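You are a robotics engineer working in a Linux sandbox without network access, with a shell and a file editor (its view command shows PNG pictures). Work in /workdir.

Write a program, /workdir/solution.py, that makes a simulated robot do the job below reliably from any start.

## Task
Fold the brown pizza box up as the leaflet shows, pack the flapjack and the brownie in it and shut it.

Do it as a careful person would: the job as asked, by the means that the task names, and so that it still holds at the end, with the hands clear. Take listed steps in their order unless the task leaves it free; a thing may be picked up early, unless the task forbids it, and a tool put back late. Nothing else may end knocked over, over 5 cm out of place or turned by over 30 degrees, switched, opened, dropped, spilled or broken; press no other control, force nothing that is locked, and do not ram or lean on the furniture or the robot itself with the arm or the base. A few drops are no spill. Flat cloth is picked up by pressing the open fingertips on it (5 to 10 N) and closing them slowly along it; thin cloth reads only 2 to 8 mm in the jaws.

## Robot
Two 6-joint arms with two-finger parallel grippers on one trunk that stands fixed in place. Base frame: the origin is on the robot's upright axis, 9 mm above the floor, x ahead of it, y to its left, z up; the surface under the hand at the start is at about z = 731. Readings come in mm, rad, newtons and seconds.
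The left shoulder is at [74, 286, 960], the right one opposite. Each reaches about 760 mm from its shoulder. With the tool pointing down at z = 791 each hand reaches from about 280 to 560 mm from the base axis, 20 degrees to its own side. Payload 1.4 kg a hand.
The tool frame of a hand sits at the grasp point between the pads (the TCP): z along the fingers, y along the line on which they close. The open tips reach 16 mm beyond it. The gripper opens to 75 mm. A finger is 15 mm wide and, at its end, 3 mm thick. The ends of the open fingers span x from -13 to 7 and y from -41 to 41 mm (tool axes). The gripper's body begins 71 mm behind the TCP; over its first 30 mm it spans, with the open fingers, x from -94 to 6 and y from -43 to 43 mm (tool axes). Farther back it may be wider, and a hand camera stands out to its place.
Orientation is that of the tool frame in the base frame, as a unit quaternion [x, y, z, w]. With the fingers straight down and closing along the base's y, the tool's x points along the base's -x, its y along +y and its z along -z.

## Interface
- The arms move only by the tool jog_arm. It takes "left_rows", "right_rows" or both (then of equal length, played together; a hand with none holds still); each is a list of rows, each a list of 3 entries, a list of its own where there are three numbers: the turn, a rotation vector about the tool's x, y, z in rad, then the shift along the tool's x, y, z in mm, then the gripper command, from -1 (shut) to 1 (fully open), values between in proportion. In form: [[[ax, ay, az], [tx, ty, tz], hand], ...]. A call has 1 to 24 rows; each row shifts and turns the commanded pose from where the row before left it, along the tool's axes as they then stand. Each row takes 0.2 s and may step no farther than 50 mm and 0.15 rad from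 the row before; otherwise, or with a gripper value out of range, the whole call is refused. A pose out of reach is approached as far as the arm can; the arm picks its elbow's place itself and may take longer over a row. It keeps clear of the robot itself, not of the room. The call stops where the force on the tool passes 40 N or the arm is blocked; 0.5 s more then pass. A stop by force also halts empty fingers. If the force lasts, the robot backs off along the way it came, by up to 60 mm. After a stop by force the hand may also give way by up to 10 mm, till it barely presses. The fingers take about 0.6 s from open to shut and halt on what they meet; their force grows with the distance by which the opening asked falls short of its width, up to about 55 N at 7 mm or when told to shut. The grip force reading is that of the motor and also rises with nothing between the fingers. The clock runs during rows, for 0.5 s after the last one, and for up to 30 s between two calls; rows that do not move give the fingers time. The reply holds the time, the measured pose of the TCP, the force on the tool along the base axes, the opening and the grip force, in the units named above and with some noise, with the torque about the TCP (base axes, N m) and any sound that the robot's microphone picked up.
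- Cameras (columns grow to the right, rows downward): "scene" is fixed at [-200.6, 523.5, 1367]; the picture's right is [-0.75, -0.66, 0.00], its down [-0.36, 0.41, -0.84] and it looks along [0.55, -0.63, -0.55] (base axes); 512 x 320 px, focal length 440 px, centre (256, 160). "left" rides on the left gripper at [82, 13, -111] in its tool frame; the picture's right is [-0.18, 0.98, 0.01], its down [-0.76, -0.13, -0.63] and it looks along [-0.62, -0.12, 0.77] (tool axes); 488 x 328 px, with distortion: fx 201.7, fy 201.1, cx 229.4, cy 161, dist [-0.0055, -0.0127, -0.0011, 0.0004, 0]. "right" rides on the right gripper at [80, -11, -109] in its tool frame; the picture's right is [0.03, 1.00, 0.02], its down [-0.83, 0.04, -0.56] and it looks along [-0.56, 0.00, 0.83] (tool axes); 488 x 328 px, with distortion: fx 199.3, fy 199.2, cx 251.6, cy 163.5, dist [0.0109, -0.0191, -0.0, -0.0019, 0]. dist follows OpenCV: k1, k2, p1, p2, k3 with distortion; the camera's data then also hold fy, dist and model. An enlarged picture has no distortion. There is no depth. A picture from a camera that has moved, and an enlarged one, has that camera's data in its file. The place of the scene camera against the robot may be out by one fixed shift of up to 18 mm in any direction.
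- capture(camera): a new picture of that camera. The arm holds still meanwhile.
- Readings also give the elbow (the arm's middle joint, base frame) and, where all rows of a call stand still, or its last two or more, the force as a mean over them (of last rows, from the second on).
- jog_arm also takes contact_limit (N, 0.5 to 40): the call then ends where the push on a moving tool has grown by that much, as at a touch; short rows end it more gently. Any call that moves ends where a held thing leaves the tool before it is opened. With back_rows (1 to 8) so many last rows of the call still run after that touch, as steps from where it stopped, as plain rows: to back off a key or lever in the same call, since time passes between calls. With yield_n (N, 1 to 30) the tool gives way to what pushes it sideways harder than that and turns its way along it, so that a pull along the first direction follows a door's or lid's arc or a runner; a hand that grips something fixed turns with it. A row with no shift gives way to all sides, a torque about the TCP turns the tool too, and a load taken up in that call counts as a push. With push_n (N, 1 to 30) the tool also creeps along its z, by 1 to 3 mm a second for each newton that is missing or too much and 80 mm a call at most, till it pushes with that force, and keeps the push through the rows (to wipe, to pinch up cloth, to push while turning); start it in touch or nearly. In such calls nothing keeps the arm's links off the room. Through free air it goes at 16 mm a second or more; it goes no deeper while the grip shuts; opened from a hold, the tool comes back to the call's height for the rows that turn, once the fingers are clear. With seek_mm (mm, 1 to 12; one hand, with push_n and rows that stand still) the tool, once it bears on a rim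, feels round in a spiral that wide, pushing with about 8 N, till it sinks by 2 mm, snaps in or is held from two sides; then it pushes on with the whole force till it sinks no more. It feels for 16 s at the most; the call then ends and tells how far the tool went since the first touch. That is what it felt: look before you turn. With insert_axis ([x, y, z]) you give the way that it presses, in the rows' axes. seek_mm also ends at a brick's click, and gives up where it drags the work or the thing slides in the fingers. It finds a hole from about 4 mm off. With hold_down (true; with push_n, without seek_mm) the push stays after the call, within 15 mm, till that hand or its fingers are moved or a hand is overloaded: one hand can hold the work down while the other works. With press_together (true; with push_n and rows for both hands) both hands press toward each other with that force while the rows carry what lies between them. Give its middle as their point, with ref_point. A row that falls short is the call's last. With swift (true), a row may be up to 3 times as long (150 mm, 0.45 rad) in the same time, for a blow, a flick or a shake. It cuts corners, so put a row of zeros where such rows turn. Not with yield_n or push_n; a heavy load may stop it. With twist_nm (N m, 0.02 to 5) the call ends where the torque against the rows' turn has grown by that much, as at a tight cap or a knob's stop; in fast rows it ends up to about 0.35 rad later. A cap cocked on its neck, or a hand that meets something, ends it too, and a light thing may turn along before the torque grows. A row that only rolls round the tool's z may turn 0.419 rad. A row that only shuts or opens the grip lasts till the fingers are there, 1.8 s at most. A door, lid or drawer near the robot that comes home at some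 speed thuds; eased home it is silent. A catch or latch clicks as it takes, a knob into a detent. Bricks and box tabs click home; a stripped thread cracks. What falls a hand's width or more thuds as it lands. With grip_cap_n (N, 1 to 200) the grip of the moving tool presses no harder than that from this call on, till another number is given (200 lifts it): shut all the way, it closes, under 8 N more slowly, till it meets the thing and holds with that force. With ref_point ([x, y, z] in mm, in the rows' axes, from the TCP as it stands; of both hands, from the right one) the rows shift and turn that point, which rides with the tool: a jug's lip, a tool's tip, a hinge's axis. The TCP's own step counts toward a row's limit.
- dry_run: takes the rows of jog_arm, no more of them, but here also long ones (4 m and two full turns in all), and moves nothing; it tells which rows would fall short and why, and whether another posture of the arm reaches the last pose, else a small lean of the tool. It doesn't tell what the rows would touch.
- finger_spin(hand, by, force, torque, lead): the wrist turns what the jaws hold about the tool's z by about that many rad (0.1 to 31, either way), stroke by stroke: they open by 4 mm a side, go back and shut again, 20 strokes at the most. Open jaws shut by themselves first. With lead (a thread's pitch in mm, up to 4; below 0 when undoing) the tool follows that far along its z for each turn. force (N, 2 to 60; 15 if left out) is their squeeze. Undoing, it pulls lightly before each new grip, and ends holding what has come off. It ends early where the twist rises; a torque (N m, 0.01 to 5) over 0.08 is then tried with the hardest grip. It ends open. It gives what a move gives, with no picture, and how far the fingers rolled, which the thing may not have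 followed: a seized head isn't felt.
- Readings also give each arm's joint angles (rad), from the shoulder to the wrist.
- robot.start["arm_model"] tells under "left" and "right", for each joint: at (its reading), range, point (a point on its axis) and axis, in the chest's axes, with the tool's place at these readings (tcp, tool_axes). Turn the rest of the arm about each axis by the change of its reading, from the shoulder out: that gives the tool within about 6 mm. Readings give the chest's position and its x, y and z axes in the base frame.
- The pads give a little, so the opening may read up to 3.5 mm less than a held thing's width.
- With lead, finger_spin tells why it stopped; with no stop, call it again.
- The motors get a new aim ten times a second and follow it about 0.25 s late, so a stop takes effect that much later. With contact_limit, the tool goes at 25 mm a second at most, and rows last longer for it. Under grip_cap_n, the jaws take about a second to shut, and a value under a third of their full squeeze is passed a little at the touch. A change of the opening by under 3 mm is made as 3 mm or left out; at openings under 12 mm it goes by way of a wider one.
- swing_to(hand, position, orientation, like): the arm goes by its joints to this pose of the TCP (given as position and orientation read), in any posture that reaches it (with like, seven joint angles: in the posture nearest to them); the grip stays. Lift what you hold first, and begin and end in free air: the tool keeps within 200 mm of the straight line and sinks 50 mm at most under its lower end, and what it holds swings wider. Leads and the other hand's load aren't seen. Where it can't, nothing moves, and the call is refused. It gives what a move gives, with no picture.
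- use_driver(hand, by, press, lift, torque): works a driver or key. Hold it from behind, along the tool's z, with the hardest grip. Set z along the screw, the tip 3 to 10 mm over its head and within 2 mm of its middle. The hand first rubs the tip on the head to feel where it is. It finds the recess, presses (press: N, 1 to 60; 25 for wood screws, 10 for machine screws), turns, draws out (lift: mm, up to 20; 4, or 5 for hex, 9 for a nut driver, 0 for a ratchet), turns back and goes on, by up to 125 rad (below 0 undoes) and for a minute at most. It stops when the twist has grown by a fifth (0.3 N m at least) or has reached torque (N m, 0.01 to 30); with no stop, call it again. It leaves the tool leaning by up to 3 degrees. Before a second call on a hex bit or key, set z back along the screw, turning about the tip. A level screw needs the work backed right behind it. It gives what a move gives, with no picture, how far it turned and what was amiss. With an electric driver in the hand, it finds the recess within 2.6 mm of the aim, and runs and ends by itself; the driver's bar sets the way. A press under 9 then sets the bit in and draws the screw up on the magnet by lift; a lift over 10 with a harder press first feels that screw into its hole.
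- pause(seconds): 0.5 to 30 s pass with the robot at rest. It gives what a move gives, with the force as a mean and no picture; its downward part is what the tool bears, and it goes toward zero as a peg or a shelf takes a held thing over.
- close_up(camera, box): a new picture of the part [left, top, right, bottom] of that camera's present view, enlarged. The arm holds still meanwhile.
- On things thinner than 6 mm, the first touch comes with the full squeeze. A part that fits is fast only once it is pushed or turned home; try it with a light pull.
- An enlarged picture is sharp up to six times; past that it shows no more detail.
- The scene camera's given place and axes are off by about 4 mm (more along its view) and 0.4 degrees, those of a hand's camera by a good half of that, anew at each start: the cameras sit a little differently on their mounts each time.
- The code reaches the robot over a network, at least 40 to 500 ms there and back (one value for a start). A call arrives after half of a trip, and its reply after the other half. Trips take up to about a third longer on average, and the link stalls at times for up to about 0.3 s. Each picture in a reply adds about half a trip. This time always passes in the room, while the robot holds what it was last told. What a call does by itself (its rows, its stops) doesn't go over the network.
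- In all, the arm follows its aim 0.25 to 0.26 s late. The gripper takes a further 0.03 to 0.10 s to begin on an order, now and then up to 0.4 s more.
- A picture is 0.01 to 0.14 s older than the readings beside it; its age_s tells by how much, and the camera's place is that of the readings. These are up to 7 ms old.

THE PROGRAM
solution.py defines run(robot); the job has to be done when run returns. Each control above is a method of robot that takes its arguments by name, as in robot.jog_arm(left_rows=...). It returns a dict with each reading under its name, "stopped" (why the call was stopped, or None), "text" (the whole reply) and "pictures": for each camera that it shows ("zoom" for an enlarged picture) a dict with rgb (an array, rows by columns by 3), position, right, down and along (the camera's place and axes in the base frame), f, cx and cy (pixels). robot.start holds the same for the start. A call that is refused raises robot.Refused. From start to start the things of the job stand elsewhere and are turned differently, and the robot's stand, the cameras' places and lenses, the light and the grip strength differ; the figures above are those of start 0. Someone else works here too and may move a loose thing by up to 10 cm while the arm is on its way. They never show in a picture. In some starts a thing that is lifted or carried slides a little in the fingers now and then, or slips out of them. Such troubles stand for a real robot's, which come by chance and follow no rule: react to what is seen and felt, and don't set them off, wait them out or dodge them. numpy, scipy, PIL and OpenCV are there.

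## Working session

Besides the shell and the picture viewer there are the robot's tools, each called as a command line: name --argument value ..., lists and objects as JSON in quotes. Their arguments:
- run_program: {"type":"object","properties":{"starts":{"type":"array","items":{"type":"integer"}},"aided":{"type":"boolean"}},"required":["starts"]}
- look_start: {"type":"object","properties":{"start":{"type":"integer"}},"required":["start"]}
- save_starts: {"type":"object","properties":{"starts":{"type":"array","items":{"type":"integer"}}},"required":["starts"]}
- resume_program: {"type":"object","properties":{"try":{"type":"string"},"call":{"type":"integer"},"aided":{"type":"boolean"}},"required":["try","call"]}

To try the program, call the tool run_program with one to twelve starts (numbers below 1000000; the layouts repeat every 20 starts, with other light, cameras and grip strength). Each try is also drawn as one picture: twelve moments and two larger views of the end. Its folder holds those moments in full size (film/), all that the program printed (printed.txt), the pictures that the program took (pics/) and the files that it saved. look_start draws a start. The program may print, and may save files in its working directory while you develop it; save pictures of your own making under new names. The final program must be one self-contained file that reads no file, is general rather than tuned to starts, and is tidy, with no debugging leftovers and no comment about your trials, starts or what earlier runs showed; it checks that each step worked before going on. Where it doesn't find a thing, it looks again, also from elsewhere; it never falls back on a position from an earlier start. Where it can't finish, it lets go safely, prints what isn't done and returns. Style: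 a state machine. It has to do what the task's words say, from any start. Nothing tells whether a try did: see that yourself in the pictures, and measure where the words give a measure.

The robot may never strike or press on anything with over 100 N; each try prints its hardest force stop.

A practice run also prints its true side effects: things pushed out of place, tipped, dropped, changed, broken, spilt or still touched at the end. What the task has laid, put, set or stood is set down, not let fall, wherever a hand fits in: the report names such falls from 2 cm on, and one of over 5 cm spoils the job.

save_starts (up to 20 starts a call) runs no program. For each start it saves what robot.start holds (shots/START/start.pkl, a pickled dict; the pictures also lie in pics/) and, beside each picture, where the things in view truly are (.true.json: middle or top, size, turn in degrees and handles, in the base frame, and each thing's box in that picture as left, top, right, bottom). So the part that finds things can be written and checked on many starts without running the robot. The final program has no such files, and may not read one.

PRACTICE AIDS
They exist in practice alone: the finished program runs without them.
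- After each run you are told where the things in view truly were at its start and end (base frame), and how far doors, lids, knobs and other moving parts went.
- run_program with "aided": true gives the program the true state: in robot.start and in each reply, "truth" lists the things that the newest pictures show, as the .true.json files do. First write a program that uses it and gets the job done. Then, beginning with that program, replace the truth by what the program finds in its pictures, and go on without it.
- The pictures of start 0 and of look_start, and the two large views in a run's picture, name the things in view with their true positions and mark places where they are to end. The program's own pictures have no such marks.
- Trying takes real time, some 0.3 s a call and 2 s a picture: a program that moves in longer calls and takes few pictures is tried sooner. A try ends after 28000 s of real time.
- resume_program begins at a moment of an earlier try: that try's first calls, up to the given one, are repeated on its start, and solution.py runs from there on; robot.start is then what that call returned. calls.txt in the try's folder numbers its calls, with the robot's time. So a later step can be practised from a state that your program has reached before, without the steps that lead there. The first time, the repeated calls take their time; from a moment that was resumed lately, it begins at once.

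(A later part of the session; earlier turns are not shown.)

```bash
cd /workdir && ls dev && wc -l dev/*.py && ls runs | tail -5
```

```text
a1.py
a2.py
a3.py
a4.py
a5.py
a6.py
a7.py
arm.py
box.py
clear.py
dbg.py
e1.py
e2.py
e3.py
e4.py
e5.py
e6.py
kin.py
lib0.py
rig.py
see.py
truth.py
viz.py
   17 dev/a1.py
   24 dev/a2.py
   30 dev/a3.py
   17 dev/a4.py
   20 dev/a5.py
   15 dev/a6.py
   12 dev/a7.py
  131 dev/arm.py
   73 dev/box.py
   55 dev/clear.py
   97 dev/dbg.py
   21 dev/e1.py
   31 dev/e2.py
   23 dev/e3.py
   26 dev/e4.py
   20 dev/e5.py
   55 dev/e6.py
  107 dev/kin.py
   41 dev/lib0.py
  200 dev/rig.py
  180 dev/see.py
   20 dev/truth.py
   14 dev/viz.py
 1229 total
014_start2
015_start2
016_start9
017_start9
018_start9
```

```bash
cd /workdir/dev && cat kin.py box.py clear.py
```

```text
import numpy as np
import cv2
from scipy.spatial.transform import Rotation

JOINTS = [0, 1, 3, 4, 5, 6]


def turn(vector):
    """Rotation matrix of a rotation vector."""
    return cv2.Rodrigues(np.asarray(vector, float))[0]


def turn_vector(matrix):
    return Rotation.from_matrix(matrix).as_rotvec()


def frame(rotation=np.eye(3), origin=(0, 0, 0)):
    T = np.eye(4)
    T[:3, :3], T[:3, 3] = rotation, origin
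    return T


def about(point, axis, angle):
    """Rigid turn about a line."""
    R = turn(np.asarray(axis) * angle)
    return frame(R, point - R @ point)


def inverse(T):
    return frame(T[:3, :3].T, -T[:3, :3].T @ T[:3, 3])


def apply(T, points):
    return np.asarray(points, float) @ T[:3, :3].T + T[:3, 3]


def unit(vector):
    vector = np.asarray(vector, float)
    return vector / np.linalg.norm(vector, axis=-1, keepdims=True)


def blend(A, B, share):
    """The pose that lies a share of the way from A to B."""
    return frame(A[:3, :3] @ turn(share * turn_vector(A[:3, :3].T @ B[:3, :3])),
                 A[:3, 3] + share * (B[:3, 3] - A[:3, 3]))


class Chain:
    """Kinematics of one arm: a yaw joint, three parallel pitch joints, a side tilt and a roll."""

    def __init__(self, model, chest):
        points = np.array(model["point"])[JOINTS] + chest
        axes = unit(np.array(model["axis"])[JOINTS])
        tool = frame(np.array(model["tool_axes"]).T, np.array(model["tcp"]) + chest)
        for j, angle in enumerate(np.array(model["at"])[JOINTS]):
            back = about(points[j], axes[j], -angle)
            points[j + 1:] = apply(back, points[j + 1:])
            axes[j + 1:] = axes[j + 1:] @ back[:3, :3].T
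            tool = back @ tool
        self.points, self.axes = points, np.round(axes)
        self.tool = frame(np.round(tool[:3, :3]), tool[:3, 3])
        self.limits = np.array(model["range"])[JOINTS]
        wrist = np.array([points[3, 0], points[3, 1], points[4, 2]])
        self.wrist = apply(inverse(self.tool), wrist)

    def links(self, q):
        """The rigid motion of each link away from the zero posture."""
        T, moved = np.eye(4), []
        for point, axis, angle in zip(self.points, self.axes, q):
            T = T @ about(point, axis, angle)
            moved.append(T)
        return moved

    def pose(self, q):
        return self.links(q)[-1] @ self.tool

    def jacobian(self, q, point=(0, 0, 0)):
        """Motion (mm, rad; base axes) of a point of the tool for each joint's turn."""
        moved = self.links(q)
        tip = apply(moved[-1] @ self.tool, point)
        axes = np.array([T[:3, :3] @ a for T, a in zip(moved, self.axes)])
        points = np.array([apply(T, p) for T, p in zip(moved, self.points)])
        return np.vstack([np.cross(axes, tip - points).T, axes.T])

    def solve(self, T):
        """Joint angles for a tool pose, elbow up; they may lie outside the joints' ranges."""
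        P, R = self.points, T[:3, :3]
        w = apply(T, self.wrist) - [P[0, 0], P[0, 1], P[1, 2]]
        yaw = np.arctan2(w[1], w[0])
        local = turn([0, 0, -yaw]) @ R
        z = local[:, 2]
        pitch = np.arctan2(z[0], z[2]) % (2 * np.pi)
        tilt = np.arccos(np.clip(z[1] * self.tool[1, 2], -1, 1))
        rest = (turn([0, pitch, 0]) @ turn(self.axes[4] * tilt)).T @ local @ self.tool[:3, :3].T
        roll = np.arctan2(rest[0, 2], rest[0, 0]) * self.axes[5, 1]
        last = P[4, 2] - P[3, 2]
        out = np.hypot(w[0], w[1]) - (P[1, 0] - P[0, 0]) - last * np.sin(pitch)
        up = w[2] - last * np.cos(pitch)
        upper, fore = P[2, 2] - P[1, 2], np.linalg.norm(P[3] - P[2])
        bend = np.arccos(np.clip((out ** 2 + up ** 2 - upper ** 2 - fore ** 2) / (2 * upper * fore), -1, 1))
        shoulder = np.arctan2(out, up) - np.arctan2(fore * np.sin(bend), upper + fore * np.cos(bend))
        elbow = bend - np.arctan2(P[3, 0] - P[2, 0], P[3, 2] - P[2, 2])
        return np.array([yaw * self.axes[0, 2], shoulder, elbow, pitch - shoulder - elbow, tilt, roll])

    def margin(self, q):
        """Angle left to the nearest joint end or to the stretched elbow."""
        return min((q - self.limits[:, 0]).min(), (self.limits[:, 1] - q).min(), q[2] - 0.5)
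from kin import *  #DEV

# The blank, in mm, lying flat: u runs across it, v toward its front, from the middle of its floor.
CARD = 3.0
SIDE_U, SIDE_END = 86.5, 134.5
FLOOR_V, EAR_V = 91.5, 88.3
TOP_V, INNER_V, INNER_END = 139.5, 146.5, 192.0
LID_V, FLAP_V, FLAP_END = -139.7, -313.0, -352.6
WING_U, WING_END = 82.4, 121.9


def across(*corners):
    """Outline that is symmetric across the blank, from its corners on the +u side."""
    return list(corners) + [(-u, v) for u, v in reversed(corners)]


def blank_panels():
    """name: (parent, point on the crease, direction from the crease into the panel, outline)."""
    panels = {
        "floor": (None, None, None, across((SIDE_U, -FLOOR_V), (SIDE_U, FLOOR_V))),
        "front": ("floor", (0, FLOOR_V), (0, 1), across((SIDE_U, FLOOR_V), (87.8, 97), (87.8, TOP_V))),
        "top": ("front", (0, TOP_V), (0, 1), across((83.5, TOP_V), (83.5, INNER_V))),
        "inner": ("top", (0, INNER_V), (0, 1), across(
            (83.5, INNER_V), (80, INNER_END), (64.5, INNER_END), (63.5, 195), (31.5, 195), (30.5, INNER_END))),
        "back": ("floor", (0, -FLOOR_V), (0, -1), across((SIDE_U, -FLOOR_V), (SIDE_U, LID_V))),
        "lid": ("back", (0, LID_V), (0, -1), across((WING_U, LID_V), (WING_U, FLAP_V))),
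        "flap": ("lid", (0, FLAP_V), (0, -1), across((77, FLAP_V), (65.5, FLAP_END))),
    }
    for tag, s in (("+", 1), ("-", -1)):
        def mirrored(*corners):
            return [(s * u, v) for u, v in corners]
        panels["side" + tag] = ("floor", (s * SIDE_U, 0), (s, 0), mirrored(
            (SIDE_U, -EAR_V), (SIDE_END, -EAR_V), (SIDE_END, EAR_V), (SIDE_U, EAR_V)))
        panels["front ear" + tag] = ("side" + tag, (s * 111, EAR_V), (0, 1), mirrored(
            (90, EAR_V), (90, 147.5), (122.5, 147.5), (132.6, 128), (132.6, EAR_V)))
        panels["back ear" + tag] = ("side" + tag, (s * 111, -EAR_V), (0, -1), mirrored(
            (90, -EAR_V), (90, -143.3), (122.5, -143.3), (132.6, -124), (132.6, -EAR_V)))
        panels["wing" + tag] = ("lid", (s * WING_U, -240), (s, 0), mirrored(
            (WING_U, -146.5), (90.5, -148), (100, -154.5), (108, -165), (WING_END, -190), (WING_END, -291),
            (WING_U, -306)))
    return panels


PANELS = blank_panels()
CREASES = [name for name in PANELS if name != "floor"]


def panel_frames(angles):
    """Where each panel of the flat blank goes when the creases stand at these angles (degrees)."""
    frames = {"floor": np.eye(4)}
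    for name in CREASES:
        parent, point, (du, dv), _ = PANELS[name]
        hinge = about(np.array([*point, CARD / 2]), (dv, -du, 0), np.radians(angles.get(name, 0.0)))
        frames[name] = frames[parent] @ hinge
    return frames


def camera_frame(picture):
    axes = np.array([picture["right"], picture["down"], picture["along"]]).T
    return frame(Rotation.from_matrix(axes).as_matrix(), picture["position"])


def to_pixels(picture, points):
    """Pixel columns and rows of points that are given in the camera's own axes."""
    xy = points[..., :2] / np.maximum(points[..., 2:], 1.0)
    if picture.get("dist") is not None:
        k1, k2, p1, p2, k3 = picture["dist"]
        x, y = xy[..., 0], xy[..., 1]
        r2 = np.minimum(x * x + y * y, 2.6)
        gain = 1 + r2 * (k1 + r2 * (k2 + r2 * k3))
        xy = np.stack([x * gain + 2 * p1 * x * y + p2 * (r2 + 2 * x * x),
                       y * gain + p1 * (r2 + 2 * y * y) + 2 * p2 * x * y], -1)
    return xy * [picture["f"], picture.get("fy", picture["f"])] + [picture["cx"] - 0.5, picture["cy"] - 0.5]
from box import *  #DEV


def beads(a, b, radius_a, radius_b=None):
    """Spheres (x, y, z, radius) in a row from a to b."""
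    radius_b = radius_a if radius_b is None else radius_b
    count = int(np.linalg.norm(np.subtract(b, a)) / (0.5 * (radius_a + radius_b) + 3)) + 2
    return np.linspace([*a, radius_a], [*b, radius_b], count)


FINGER = np.vstack([
    beads((4.5, 1.3, 14.7), (3, 3, -14), 1.3, 3), beads((-4.5, 1.3, 14.7), (-48, 4, -30), 1.3, 4),
    beads((-48, 4, -30), (-88, 6, -54), 4, 6), beads((3, 3, -14), (3, 3, -56), 3), beads((3, 3.5, -14), (2, 20, -56), 3, 4),
    beads((-12, 3.3, -8), (-25, 12, -50), 3.3, 12), beads((0, 18, -62), (-88, 10, -62), 7)])
PALM = np.vstack([beads((x, -33, -80), (x, 33, -80), 14) for x in (-7, -32, -57, -82)]
                 + [beads((-44, 0, -110), (-44, 0, -175), 31)])


def arm_spheres(arm, q, opening):
    """The fingers, and the rest of the hand and arm, as spheres at these joint readings."""
    T, chain = arm.corrected(q), arm.chain
    lens = arm.lens[:3, 3] - 11 * arm.lens[:3, 2]
    finger = FINGER + [0, opening / 2, 0, 0]
    hand = np.vstack([finger, finger * [1, -1, 1, 1], PALM, beads((-15, 0, lens[2]), lens, 6), [[*lens, 17]]])
    hand[:, :3] = apply(T, hand[:, :3])
    moved = chain.links(q)
    elbow, wrist, motor = (apply(moved[j], chain.points[j]) + arm.errors[3:6] for j in (2, 3, 4))
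    motor += moved[4][:3, :3] @ [-20, 0, 0]
    return np.vstack([hand, beads(elbow, wrist, 42), [[*motor, 38]]])


def panel_gaps(spheres, frames):
    """For each panel, the distance from it of each sphere (box axes)."""
    gaps = {}
    for name, T in frames.items():
        local = apply(inverse(T), spheres[:, :3])
        normals, offsets = HULLS[name]
        beside = np.maximum((local[:, :2] @ normals.T + offsets).max(1), 0)
        gaps[name] = np.hypot(beside, np.maximum(np.abs(local[:, 2] - CARD / 2) - CARD / 2, 0)) - spheres[:, 3]
    return gaps


def sphere_gap(some, others):
    return (cdist(some[:, :3], others[:, :3]) - some[:, 3:] - others[:, 3]).min()


def trunk_gap(spheres):
    """Distance from the shelf that the arms stand on."""
    out = np.abs(spheres[:, :3] - [0, 0, 899]) - [140, 480, 20]
    return (np.linalg.norm(np.maximum(out, 0), axis=1) + np.minimum(out.max(1), 0) - spheres[:, 3]).min()


from scipy.spatial import ConvexHull
from scipy.spatial.distance import cdist
HULLS = {name: (lambda e: (e[:, :2], e[:, 2]))(ConvexHull(panel[3]).equations) for name, panel in PANELS.items()}
```

```bash
cd /workdir/dev && cat arm.py rig.py
```

```text
from box import *  #DEV

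FULL_OPEN = 75.0
DRAG = np.array([8, 22, 16, 13, 16, 15]) * 1e-3         # rad by which friction lets each joint trail
STIFFNESS = np.array([80, 80, 80, 10, 10, 10]) * 1e3    # N mm / rad
TIP = np.array([0.0, 0.0, 16.0])

# An arm's unknown errors: foot turn and shift, joint zeros, sag under weight, play, hand turn and shift.
ERROR_MEAN = np.r_[0, -0.02, 0, 0, 0, 0, [0] * 6, 0.008, 0, 0.008, 0.015, 0.003, [0.001] * 5, [0] * 6]
ERROR_SPREAD = np.r_[[0.008] * 3, [12] * 3, 0.015, 0.02, 0.02, 0.05, 0.03, 0.07, 0.015, 0.015, 0.015, 0.02,
                     [0.001] * 6, [0.005] * 3, [1.5] * 3]


class Trouble(Exception):
    """A step did not work."""


class Way:
    """A waypoint: true hand pose, opening, force to press with at a point of the hand, and mm per row."""

    def __init__(self, pose, opening=None, push=(0, 0, 0), step=20.0, at=TIP):
        self.pose, self.opening, self.step = pose, opening, step
        self.push = np.r_[push, np.cross(pose[:3, :3] @ (at - TIP), push)]


class Arm:
    """One arm: what it was told, what it reads, and where its hand truly is."""

    def __init__(self, side, start):
        self.side = side
        self.chain = Chain(start["arm_model"][side], np.array(start["chest position"]))
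        self.errors = ERROR_MEAN.copy()
        self.aim = np.array(start["arm_model"][side]["at"])[JOINTS]
        self.opening, self.push, self.lead = FULL_OPEN, np.zeros(6), np.zeros(6)
        self.read(start)
        self.wanted = self.q.copy()
        self.mount = inverse(self.chain.pose(self.aim)) @ camera_frame(start["pictures"][side])
        self.lens = self.mount.copy()

    def read(self, reply):
        q = np.array(reply[self.side + "_joint angles"])[JOINTS]
        J = self.chain.jacobian(q)[:3]
        miss = np.array(reply[self.side + "_position"]) - self.chain.pose(q)[:3, 3]
        self.q = q + J.T @ np.linalg.solve(J @ J.T + 4e4 * np.eye(3), miss)
        self.width = reply[self.side + "_gripper_width"]
        self.force = np.array(reply.get(self.side + "_mean force", reply[self.side + "_wrist_force"]))

    def strain(self):
        """To which side of its play each joint is drawn, from -1 to 1."""
        return np.clip((self.aim - self.q) / DRAG, -1, 1)

    def corrected(self, q, strain=0.0, slopes=False):
        """True hand pose at these joint readings; with slopes, also its change (hand axes) with each error."""
        e, chain = self.errors, self.chain
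        lever = -chain.jacobian(q, (-44, 0, -90))[2] / [1, 400, 300, 100, 100, 1]
        bends = np.hstack([np.eye(6), np.diag(lever)[:, 1:5], -np.eye(6) * strain])
        true = q + bends @ e[6:22]
        R = turn(e[:3])
        T = frame(R, e[3:6] + chain.points[1] - R @ chain.points[1]) @ chain.pose(true) @ frame(turn(e[22:25]), e[25:])
        if not slopes:
            return T
        J = chain.jacobian(true)
        back = T[:3, :3].T
        foot = np.block([[back, np.zeros((3, 3))], [back @ np.cross(np.eye(3), T[:3, 3] - chain.points[1]).T, back]])
        return T, np.hstack([foot, np.vstack([back @ R @ J[3:], back @ R @ J[:3]]) @ bends, np.eye(6)])

    def pose(self):
        return self.corrected(self.q, self.strain())

    def goal(self):
        """The pose that was last asked for."""
        return self.corrected(self.wanted)

    def joints_for(self, pose):
        read = pose
        for _ in range(3):
            q = self.chain.solve(read)
            read = self.chain.pose(q) @ inverse(self.corrected(q)) @ pose
        return self.chain.solve(read)

    def press_angles(self, q, push):
        return self.chain.jacobian(q, TIP).T @ push / STIFFNESS

    def lines(self, ways):
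        """Steps (joints, opening, push) along straight lines through the waypoints."""
        T, opening, push, steps = self.goal(), self.opening, self.push, []
        for way in ways:
            to_open = opening if way.opening is None else way.opening
            swing = np.linalg.norm(turn_vector(T[:3, :3].T @ way.pose[:3, :3]))
            length = max(np.linalg.norm(way.pose[:3, 3] - T[:3, 3]), 100 * swing, abs(to_open - opening) / 2,
                         2 * np.linalg.norm((way.push - push)[:3]))
            count = max(1, int(np.ceil(max(length / way.step, swing / 0.09) - 1e-3)))
            for share in np.arange(1, count + 1) / count:
                steps.append((self.joints_for(blend(T, way.pose, share)), opening + share * (to_open - opening),
                              push + share * (way.push - push)))
            T, opening, push = way.pose, to_open, way.push
        return steps

    def sweep(self, q, opening=None):
        """Steps along a straight line of the joints, eased at both ends."""
        count = int(np.max(np.abs(q - self.wanted) / [0.06, 0.06, 0.06, 0.08, 0.08, 0.09])) + 2
        shares = (1 - np.cos(np.pi * np.arange(1, count + 1) / count)) / 2
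        opening = self.opening if opening is None else opening
        return [(self.wanted + s * (q - self.wanted), opening, np.zeros(6)) for s in shares]

    def rows(self, steps):
        """Rows for the steps; each joint is led by what its friction will take back."""
        rows = []
        for q, opening, push in steps:
            self.lead = np.clip(self.lead + 5 * (q - self.wanted), -0.9 * DRAG, 0.9 * DRAG)
            self.wanted, self.opening, self.push = q, opening, push
            rows += self.rows_to(q + self.lead + self.press_angles(q, push))
        return rows

    def trim_rows(self):
        """Rows that take up what each joint still lacks."""
        lack = self.wanted - self.q + self.errors[16:22] * self.strain()
        now = self.aim - self.q
        lead = np.sign(lack) * np.clip(now * np.sign(lack), 0.75 * DRAG, 1.8 * DRAG)
        self.lead = np.where(np.abs(lack) > 0.0012, lead, self.aim - self.wanted)
        return self.rows_to(self.wanted + self.lead)

    def rows_to(self, aim):
        aim = np.clip(aim, self.chain.limits[:, 0] + 0.015, self.chain.limits[:, 1] - 0.015)
        A, B = self.chain.pose(self.aim), self.chain.pose(aim)
        spin, shift = turn_vector(A[:3, :3].T @ B[:3, :3]), B[:3, 3] - A[:3, 3]
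        count = int(max(np.linalg.norm(shift) / 48, np.linalg.norm(spin) / 0.145)) + 1
        self.aim = aim
        grip = float(np.clip(2 * self.opening / FULL_OPEN - 1, -1, 1))
        return [[(spin / count).tolist(), (blend(A, B, i / count)[:3, :3].T @ shift / count).tolist(), grip]
                for i in range(count)]
from arm import *  #DEV
from see import *  #DEV
from clear import *  #DEV


APEXES = np.array([[5.2, -38.6, 15.0], [5.2, 38.6, 15.0]])


def twist(T):
    return np.r_[turn_vector(T[:3, :3]), T[:3, 3]]


class Rig:
    """Both arms and what is known of the box; every look at the box also improves the arms' calibration."""

    def __init__(self, robot):
        self.robot = robot
        self.left, self.right = Arm("left", robot.start), Arm("right", robot.start)
        self.arms = (self.left, self.right)
        self.table = 740.0
        self.angles = dict.fromkeys(CREASES, 0.0)
        self.places, self.drifts, self.sights = [], [], []
        self.covariance = np.diag(np.tile(ERROR_SPREAD, 2) ** 2)

    # Motion

    def send(self, rows, rest=1, **options):
        count = max(map(len, rows.values())) + rest
        rows = {arm: r + arm.rows_to(arm.aim) * (count - len(r)) for arm, r in rows.items()}
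        for first in range(0, count, 24):
            reply = self.robot.jog_arm(**{arm.side + "_rows": r[first:first + 24] for arm, r in rows.items()}, **options)
            for arm in self.arms:
                arm.read(reply)
            if reply["stopped"] or "out of reach" in reply["text"]:
                raise Trouble("a move was cut short: %s" % (reply["stopped"] or reply["text"]))

    def play(self, steps, **options):
        for arm, its in steps.items():
            if min(arm.chain.margin(q) for q, _, _ in its) < 0.01:
                debug(min((q for q, _, _ in its), key=arm.chain.margin).round(2).tolist())  #DEV
                raise Trouble("the %s hand can't reach" % arm.side)
        self.send({arm: arm.rows(its) for arm, its in steps.items()}, **options)

    def go(self, arm, *ways, **options):
        self.play({arm: arm.lines(ways)}, **options)

    def reset(self, arm):
        """Tells the robot anew, as an absolute pose, where an arm in free air is meant to be."""
        T = arm.chain.pose(arm.aim)
        reply = self.robot.swing_to(hand=arm.side, position=T[:3, 3].tolist(), like=np.insert(arm.aim, 2, 0).tolist(),
                                    orientation=Rotation.from_matrix(T[:3, :3]).as_quat().tolist())
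        arm.read(reply)

    def trim(self, arm, within=0.8):
        """Nudges a hand in free air until it is where it was asked to be."""
        for _ in range(5):
            if np.linalg.norm(apply(arm.pose(), TIP) - apply(arm.goal(), TIP)) < within:
                break
            self.send({arm: arm.trim_rows()})

    # Planning

    def other(self, arm):
        return self.left if arm is self.right else self.right

    def cramp(self, arm, way, others):
        """By how many mm the arm would lack room at a waypoint."""
        q = arm.joints_for(way.pose)
        lack = 100 * (0.15 - min(arm.chain.margin(q), 0.1 + arm.chain.margin(q + arm.press_angles(q, way.push))))
        spheres = arm_spheres(arm, q, arm.opening if way.opening is None else way.opening)
        room = np.clip(0.15 * (apply(way.pose, TIP) - spheres[:, :3]) @ way.pose[:3, 2] - 2, -2, 10)
        self.why = np.array([lack, 26 - trunk_gap(spheres), 18 - sphere_gap(spheres, others), (room + spheres[:, 3] + self.table - spheres[:, 2]).max()])  #DEV
        return max(0, lack, 26 - trunk_gap(spheres), 18 - sphere_gap(spheres, others),
                   (room + spheres[:, 3] + self.table - spheres[:, 2]).max())

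    def choose(self, arm, plan, options):
        """The first of the options whose waypoints, plan(*option), leave the arm most room."""
        other = self.other(arm)
        others = arm_spheres(other, other.q, other.width)
        best, least = None, np.inf
        for rank, option in enumerate(options):
            lack = 0.01 * rank
            for way in plan(*option):
                lack = max(lack, 0.01 * rank + self.cramp(arm, way, others))
                if lack >= least:
                    break
            else:
                best, least = option, lack
        debug("! choose", arm.side, np.round(best, 2).tolist(), round(least, 1), np.max([(self.cramp(arm, w, others), self.why)[1] for w in plan(*best)], 0))  #DEV
        return best

    # Estimation

    def box(self, epoch=-1):
        x, y, yaw = self.places[epoch]
        return frame(turn([0, 0, yaw]), [x, y, self.table])

    def box_moved(self, by_mm, by_rad, to=None):
        """Notes that the box may now be so far from where it was, or from where it was taken to."""
        self.places.append(np.array(self.places[-1] if to is None else to, float))
        first = len(self.places) == 1
        spread = np.array([by_mm, by_mm, by_rad])
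        self.drifts.append((self.places[-1] - (0 if first else self.places[-2]), spread))
        size = len(self.covariance)
        grow = np.vstack([np.eye(size), np.eye(size)[-3:] * (not first)])
        self.covariance = grow @ self.covariance @ grow.T
        self.covariance[-3:, -3:] += np.diag(spread ** 2)

    def predict(self, arm, q, strain, epoch):
        """Hand pose in the box's axes, and its change (hand axes) with every unknown."""
        T, slopes = arm.corrected(q, strain, slopes=True)
        B, count = self.box(epoch), len(ERROR_MEAN)
        H = np.zeros((6, len(self.covariance)))
        first = count * self.arms.index(arm)
        H[:, first:first + count] = slopes
        back, first = T[:3, :3].T, 2 * count + 3 * epoch
        H[3:, first:first + 2] = -back[:, :2]
        H[:, first + 2] = -np.r_[back[:, 2], back @ np.cross([0, 0, 1], T[:3, 3] - B[:3, 3])]
        return inverse(B) @ T, H

    def adjust(self):
        """Fits the arms' errors and the box's places to all sights so far."""
        count, size = len(ERROR_MEAN), len(self.covariance)
        links = np.eye(size)
        links[2 * count + 3:, 2 * count:-3] -= np.eye(size - 2 * count - 3)
        mean = np.concatenate([ERROR_MEAN, ERROR_MEAN] + [d[0] for d in self.drifts])
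        weight = np.concatenate([ERROR_SPREAD, ERROR_SPREAD] + [d[1] for d in self.drifts]) ** -2.0
        for sweep in range(4):
            x = np.concatenate([self.left.errors, self.right.errors] + self.places)
            normal, pull = links.T * weight @ links, links.T * weight @ (mean - links @ x)
            for arm, q, strain, epoch, seen, information in self.sights:
                T, H = self.predict(arm, q, strain, epoch)
                miss = twist(inverse(T) @ seen)
                trust = H.T @ information / (1 + (miss @ information @ miss / 20 if sweep > 1 else 0))
                normal, pull = normal + trust @ H, pull + trust @ miss
            self.covariance = np.linalg.inv(normal)
            x = x + self.covariance @ pull
            self.left.errors, self.right.errors = x[:count], x[count:2 * count]
            self.places = list(x[2 * count:].reshape(-1, 3))

    def picture(self, arm):
        return prepare(self.robot.capture(camera=arm.side)["pictures"][arm.side])

    def look(self, arm, skip=(), picture=None):
        """Finds the box in the hand's camera, by all panels but the skipped ones. Gives how well it matched."""
        picture = picture or self.picture(arm)
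        epoch = len(self.places) - 1
        T, H = self.predict(arm, arm.q, arm.strain(), epoch)
        jitter = np.diag([0.002] * 3 + [0.5] * 3) ** 2
        prior = 2 * H @ self.covariance @ H.T + 9 * jitter
        pieces = [p for p in visible_lines(self.angles, (T @ arm.lens)[:3, 3]) if p[0] not in skip]
        frames = panel_frames(self.angles)
        points = np.array([apply(frames[name], ends) for name, _, ends in pieces])

        def place(x):
            return apply(inverse(T @ frame(turn(x[:3]), x[3:]) @ arm.lens), points)

        x, covariance, match, seen = fit_lines(picture, pieces, place, prior)
        quality = match[seen].mean() if seen.sum() > 15 else 0.0
        debug("look", arm.side, seen.sum(), round(quality, 2), np.degrees(x[:3]), x[3:], overlay=(picture, place(x), match))  #DEV
        if quality > 0.3:
            gained = np.linalg.inv(covariance) - 0.9 * np.linalg.inv(prior)
            x = np.linalg.solve(gained, np.linalg.solve(covariance, x))
            self.sights.append((arm, arm.q, arm.strain(), epoch, T @ frame(turn(x[:3]), x[3:]),
                                np.linalg.inv(np.linalg.inv(gained) + jitter)))
            self.adjust()
        return quality

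    def zoom(self, arm, points, border):
        """Enlarged picture of the part of the hand camera's view that holds these points (hand axes)."""
        whole = self.robot.start["pictures"][arm.side]
        pixels = to_pixels(whole, apply(inverse(arm.lens), points))
        size = np.array(whole["rgb"].shape[1::-1])
        box = np.r_[np.clip(pixels.min(0) - border, 0, size - 40), np.clip(pixels.max(0) + border, 40, size)]
        picture = prepare(self.robot.close_up(camera=arm.side, box=box.astype(int).tolist())["pictures"]["zoom"])
        return picture

    def find_fingertips(self, arm, pictures):
        """Sets the camera's place on the hand by where enlarged pictures on different grounds show the open tips."""
        ys, zs = np.arange(-9, 9, 0.1), np.arange(9, -12, -0.1)
        rays = []
        for tip in APEXES:
            grid = apply(inverse(arm.mount), tip + np.stack(np.broadcast_arrays(0, ys[None], zs[:, None]), -1))
            red = np.max([cv2.remap(p["rgb"][..., 0], to_pixels(p, grid).astype(np.float32), None, cv2.INTER_LINEAR)
                          for p in pictures], 0)
            low, high = np.percentile(red[-30:], 8), np.median(red[:60])
            labels, _ = ndimage.label(red < (low + high) / 2)
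            finger = labels == labels[-1, red[-1].argmin()]
            top = finger.any(1).argmax()
            if high < 1.8 * low + 10 or not 5 < top < len(zs) - 30 or finger[top + 12].sum() > 50:
                return False
            rays.append(unit(tip + [0, ys[finger[top + 12]].mean(), zs[top]] - arm.mount[:3, 3]))
        square = [np.eye(3) - np.outer(ray, ray) for ray in rays]
        lens = np.linalg.solve(sum(square) + 0.02 * np.eye(3),
                               sum(A @ tip for A, tip in zip(square, APEXES)) + 0.02 * arm.mount[:3, 3])
        debug("lens", arm.side, lens - arm.mount[:3, 3])  #DEV
        if np.linalg.norm(lens - arm.mount[:3, 3]) > 9:
            return False
        arm.lens[:3, 3] = lens
        return True
```

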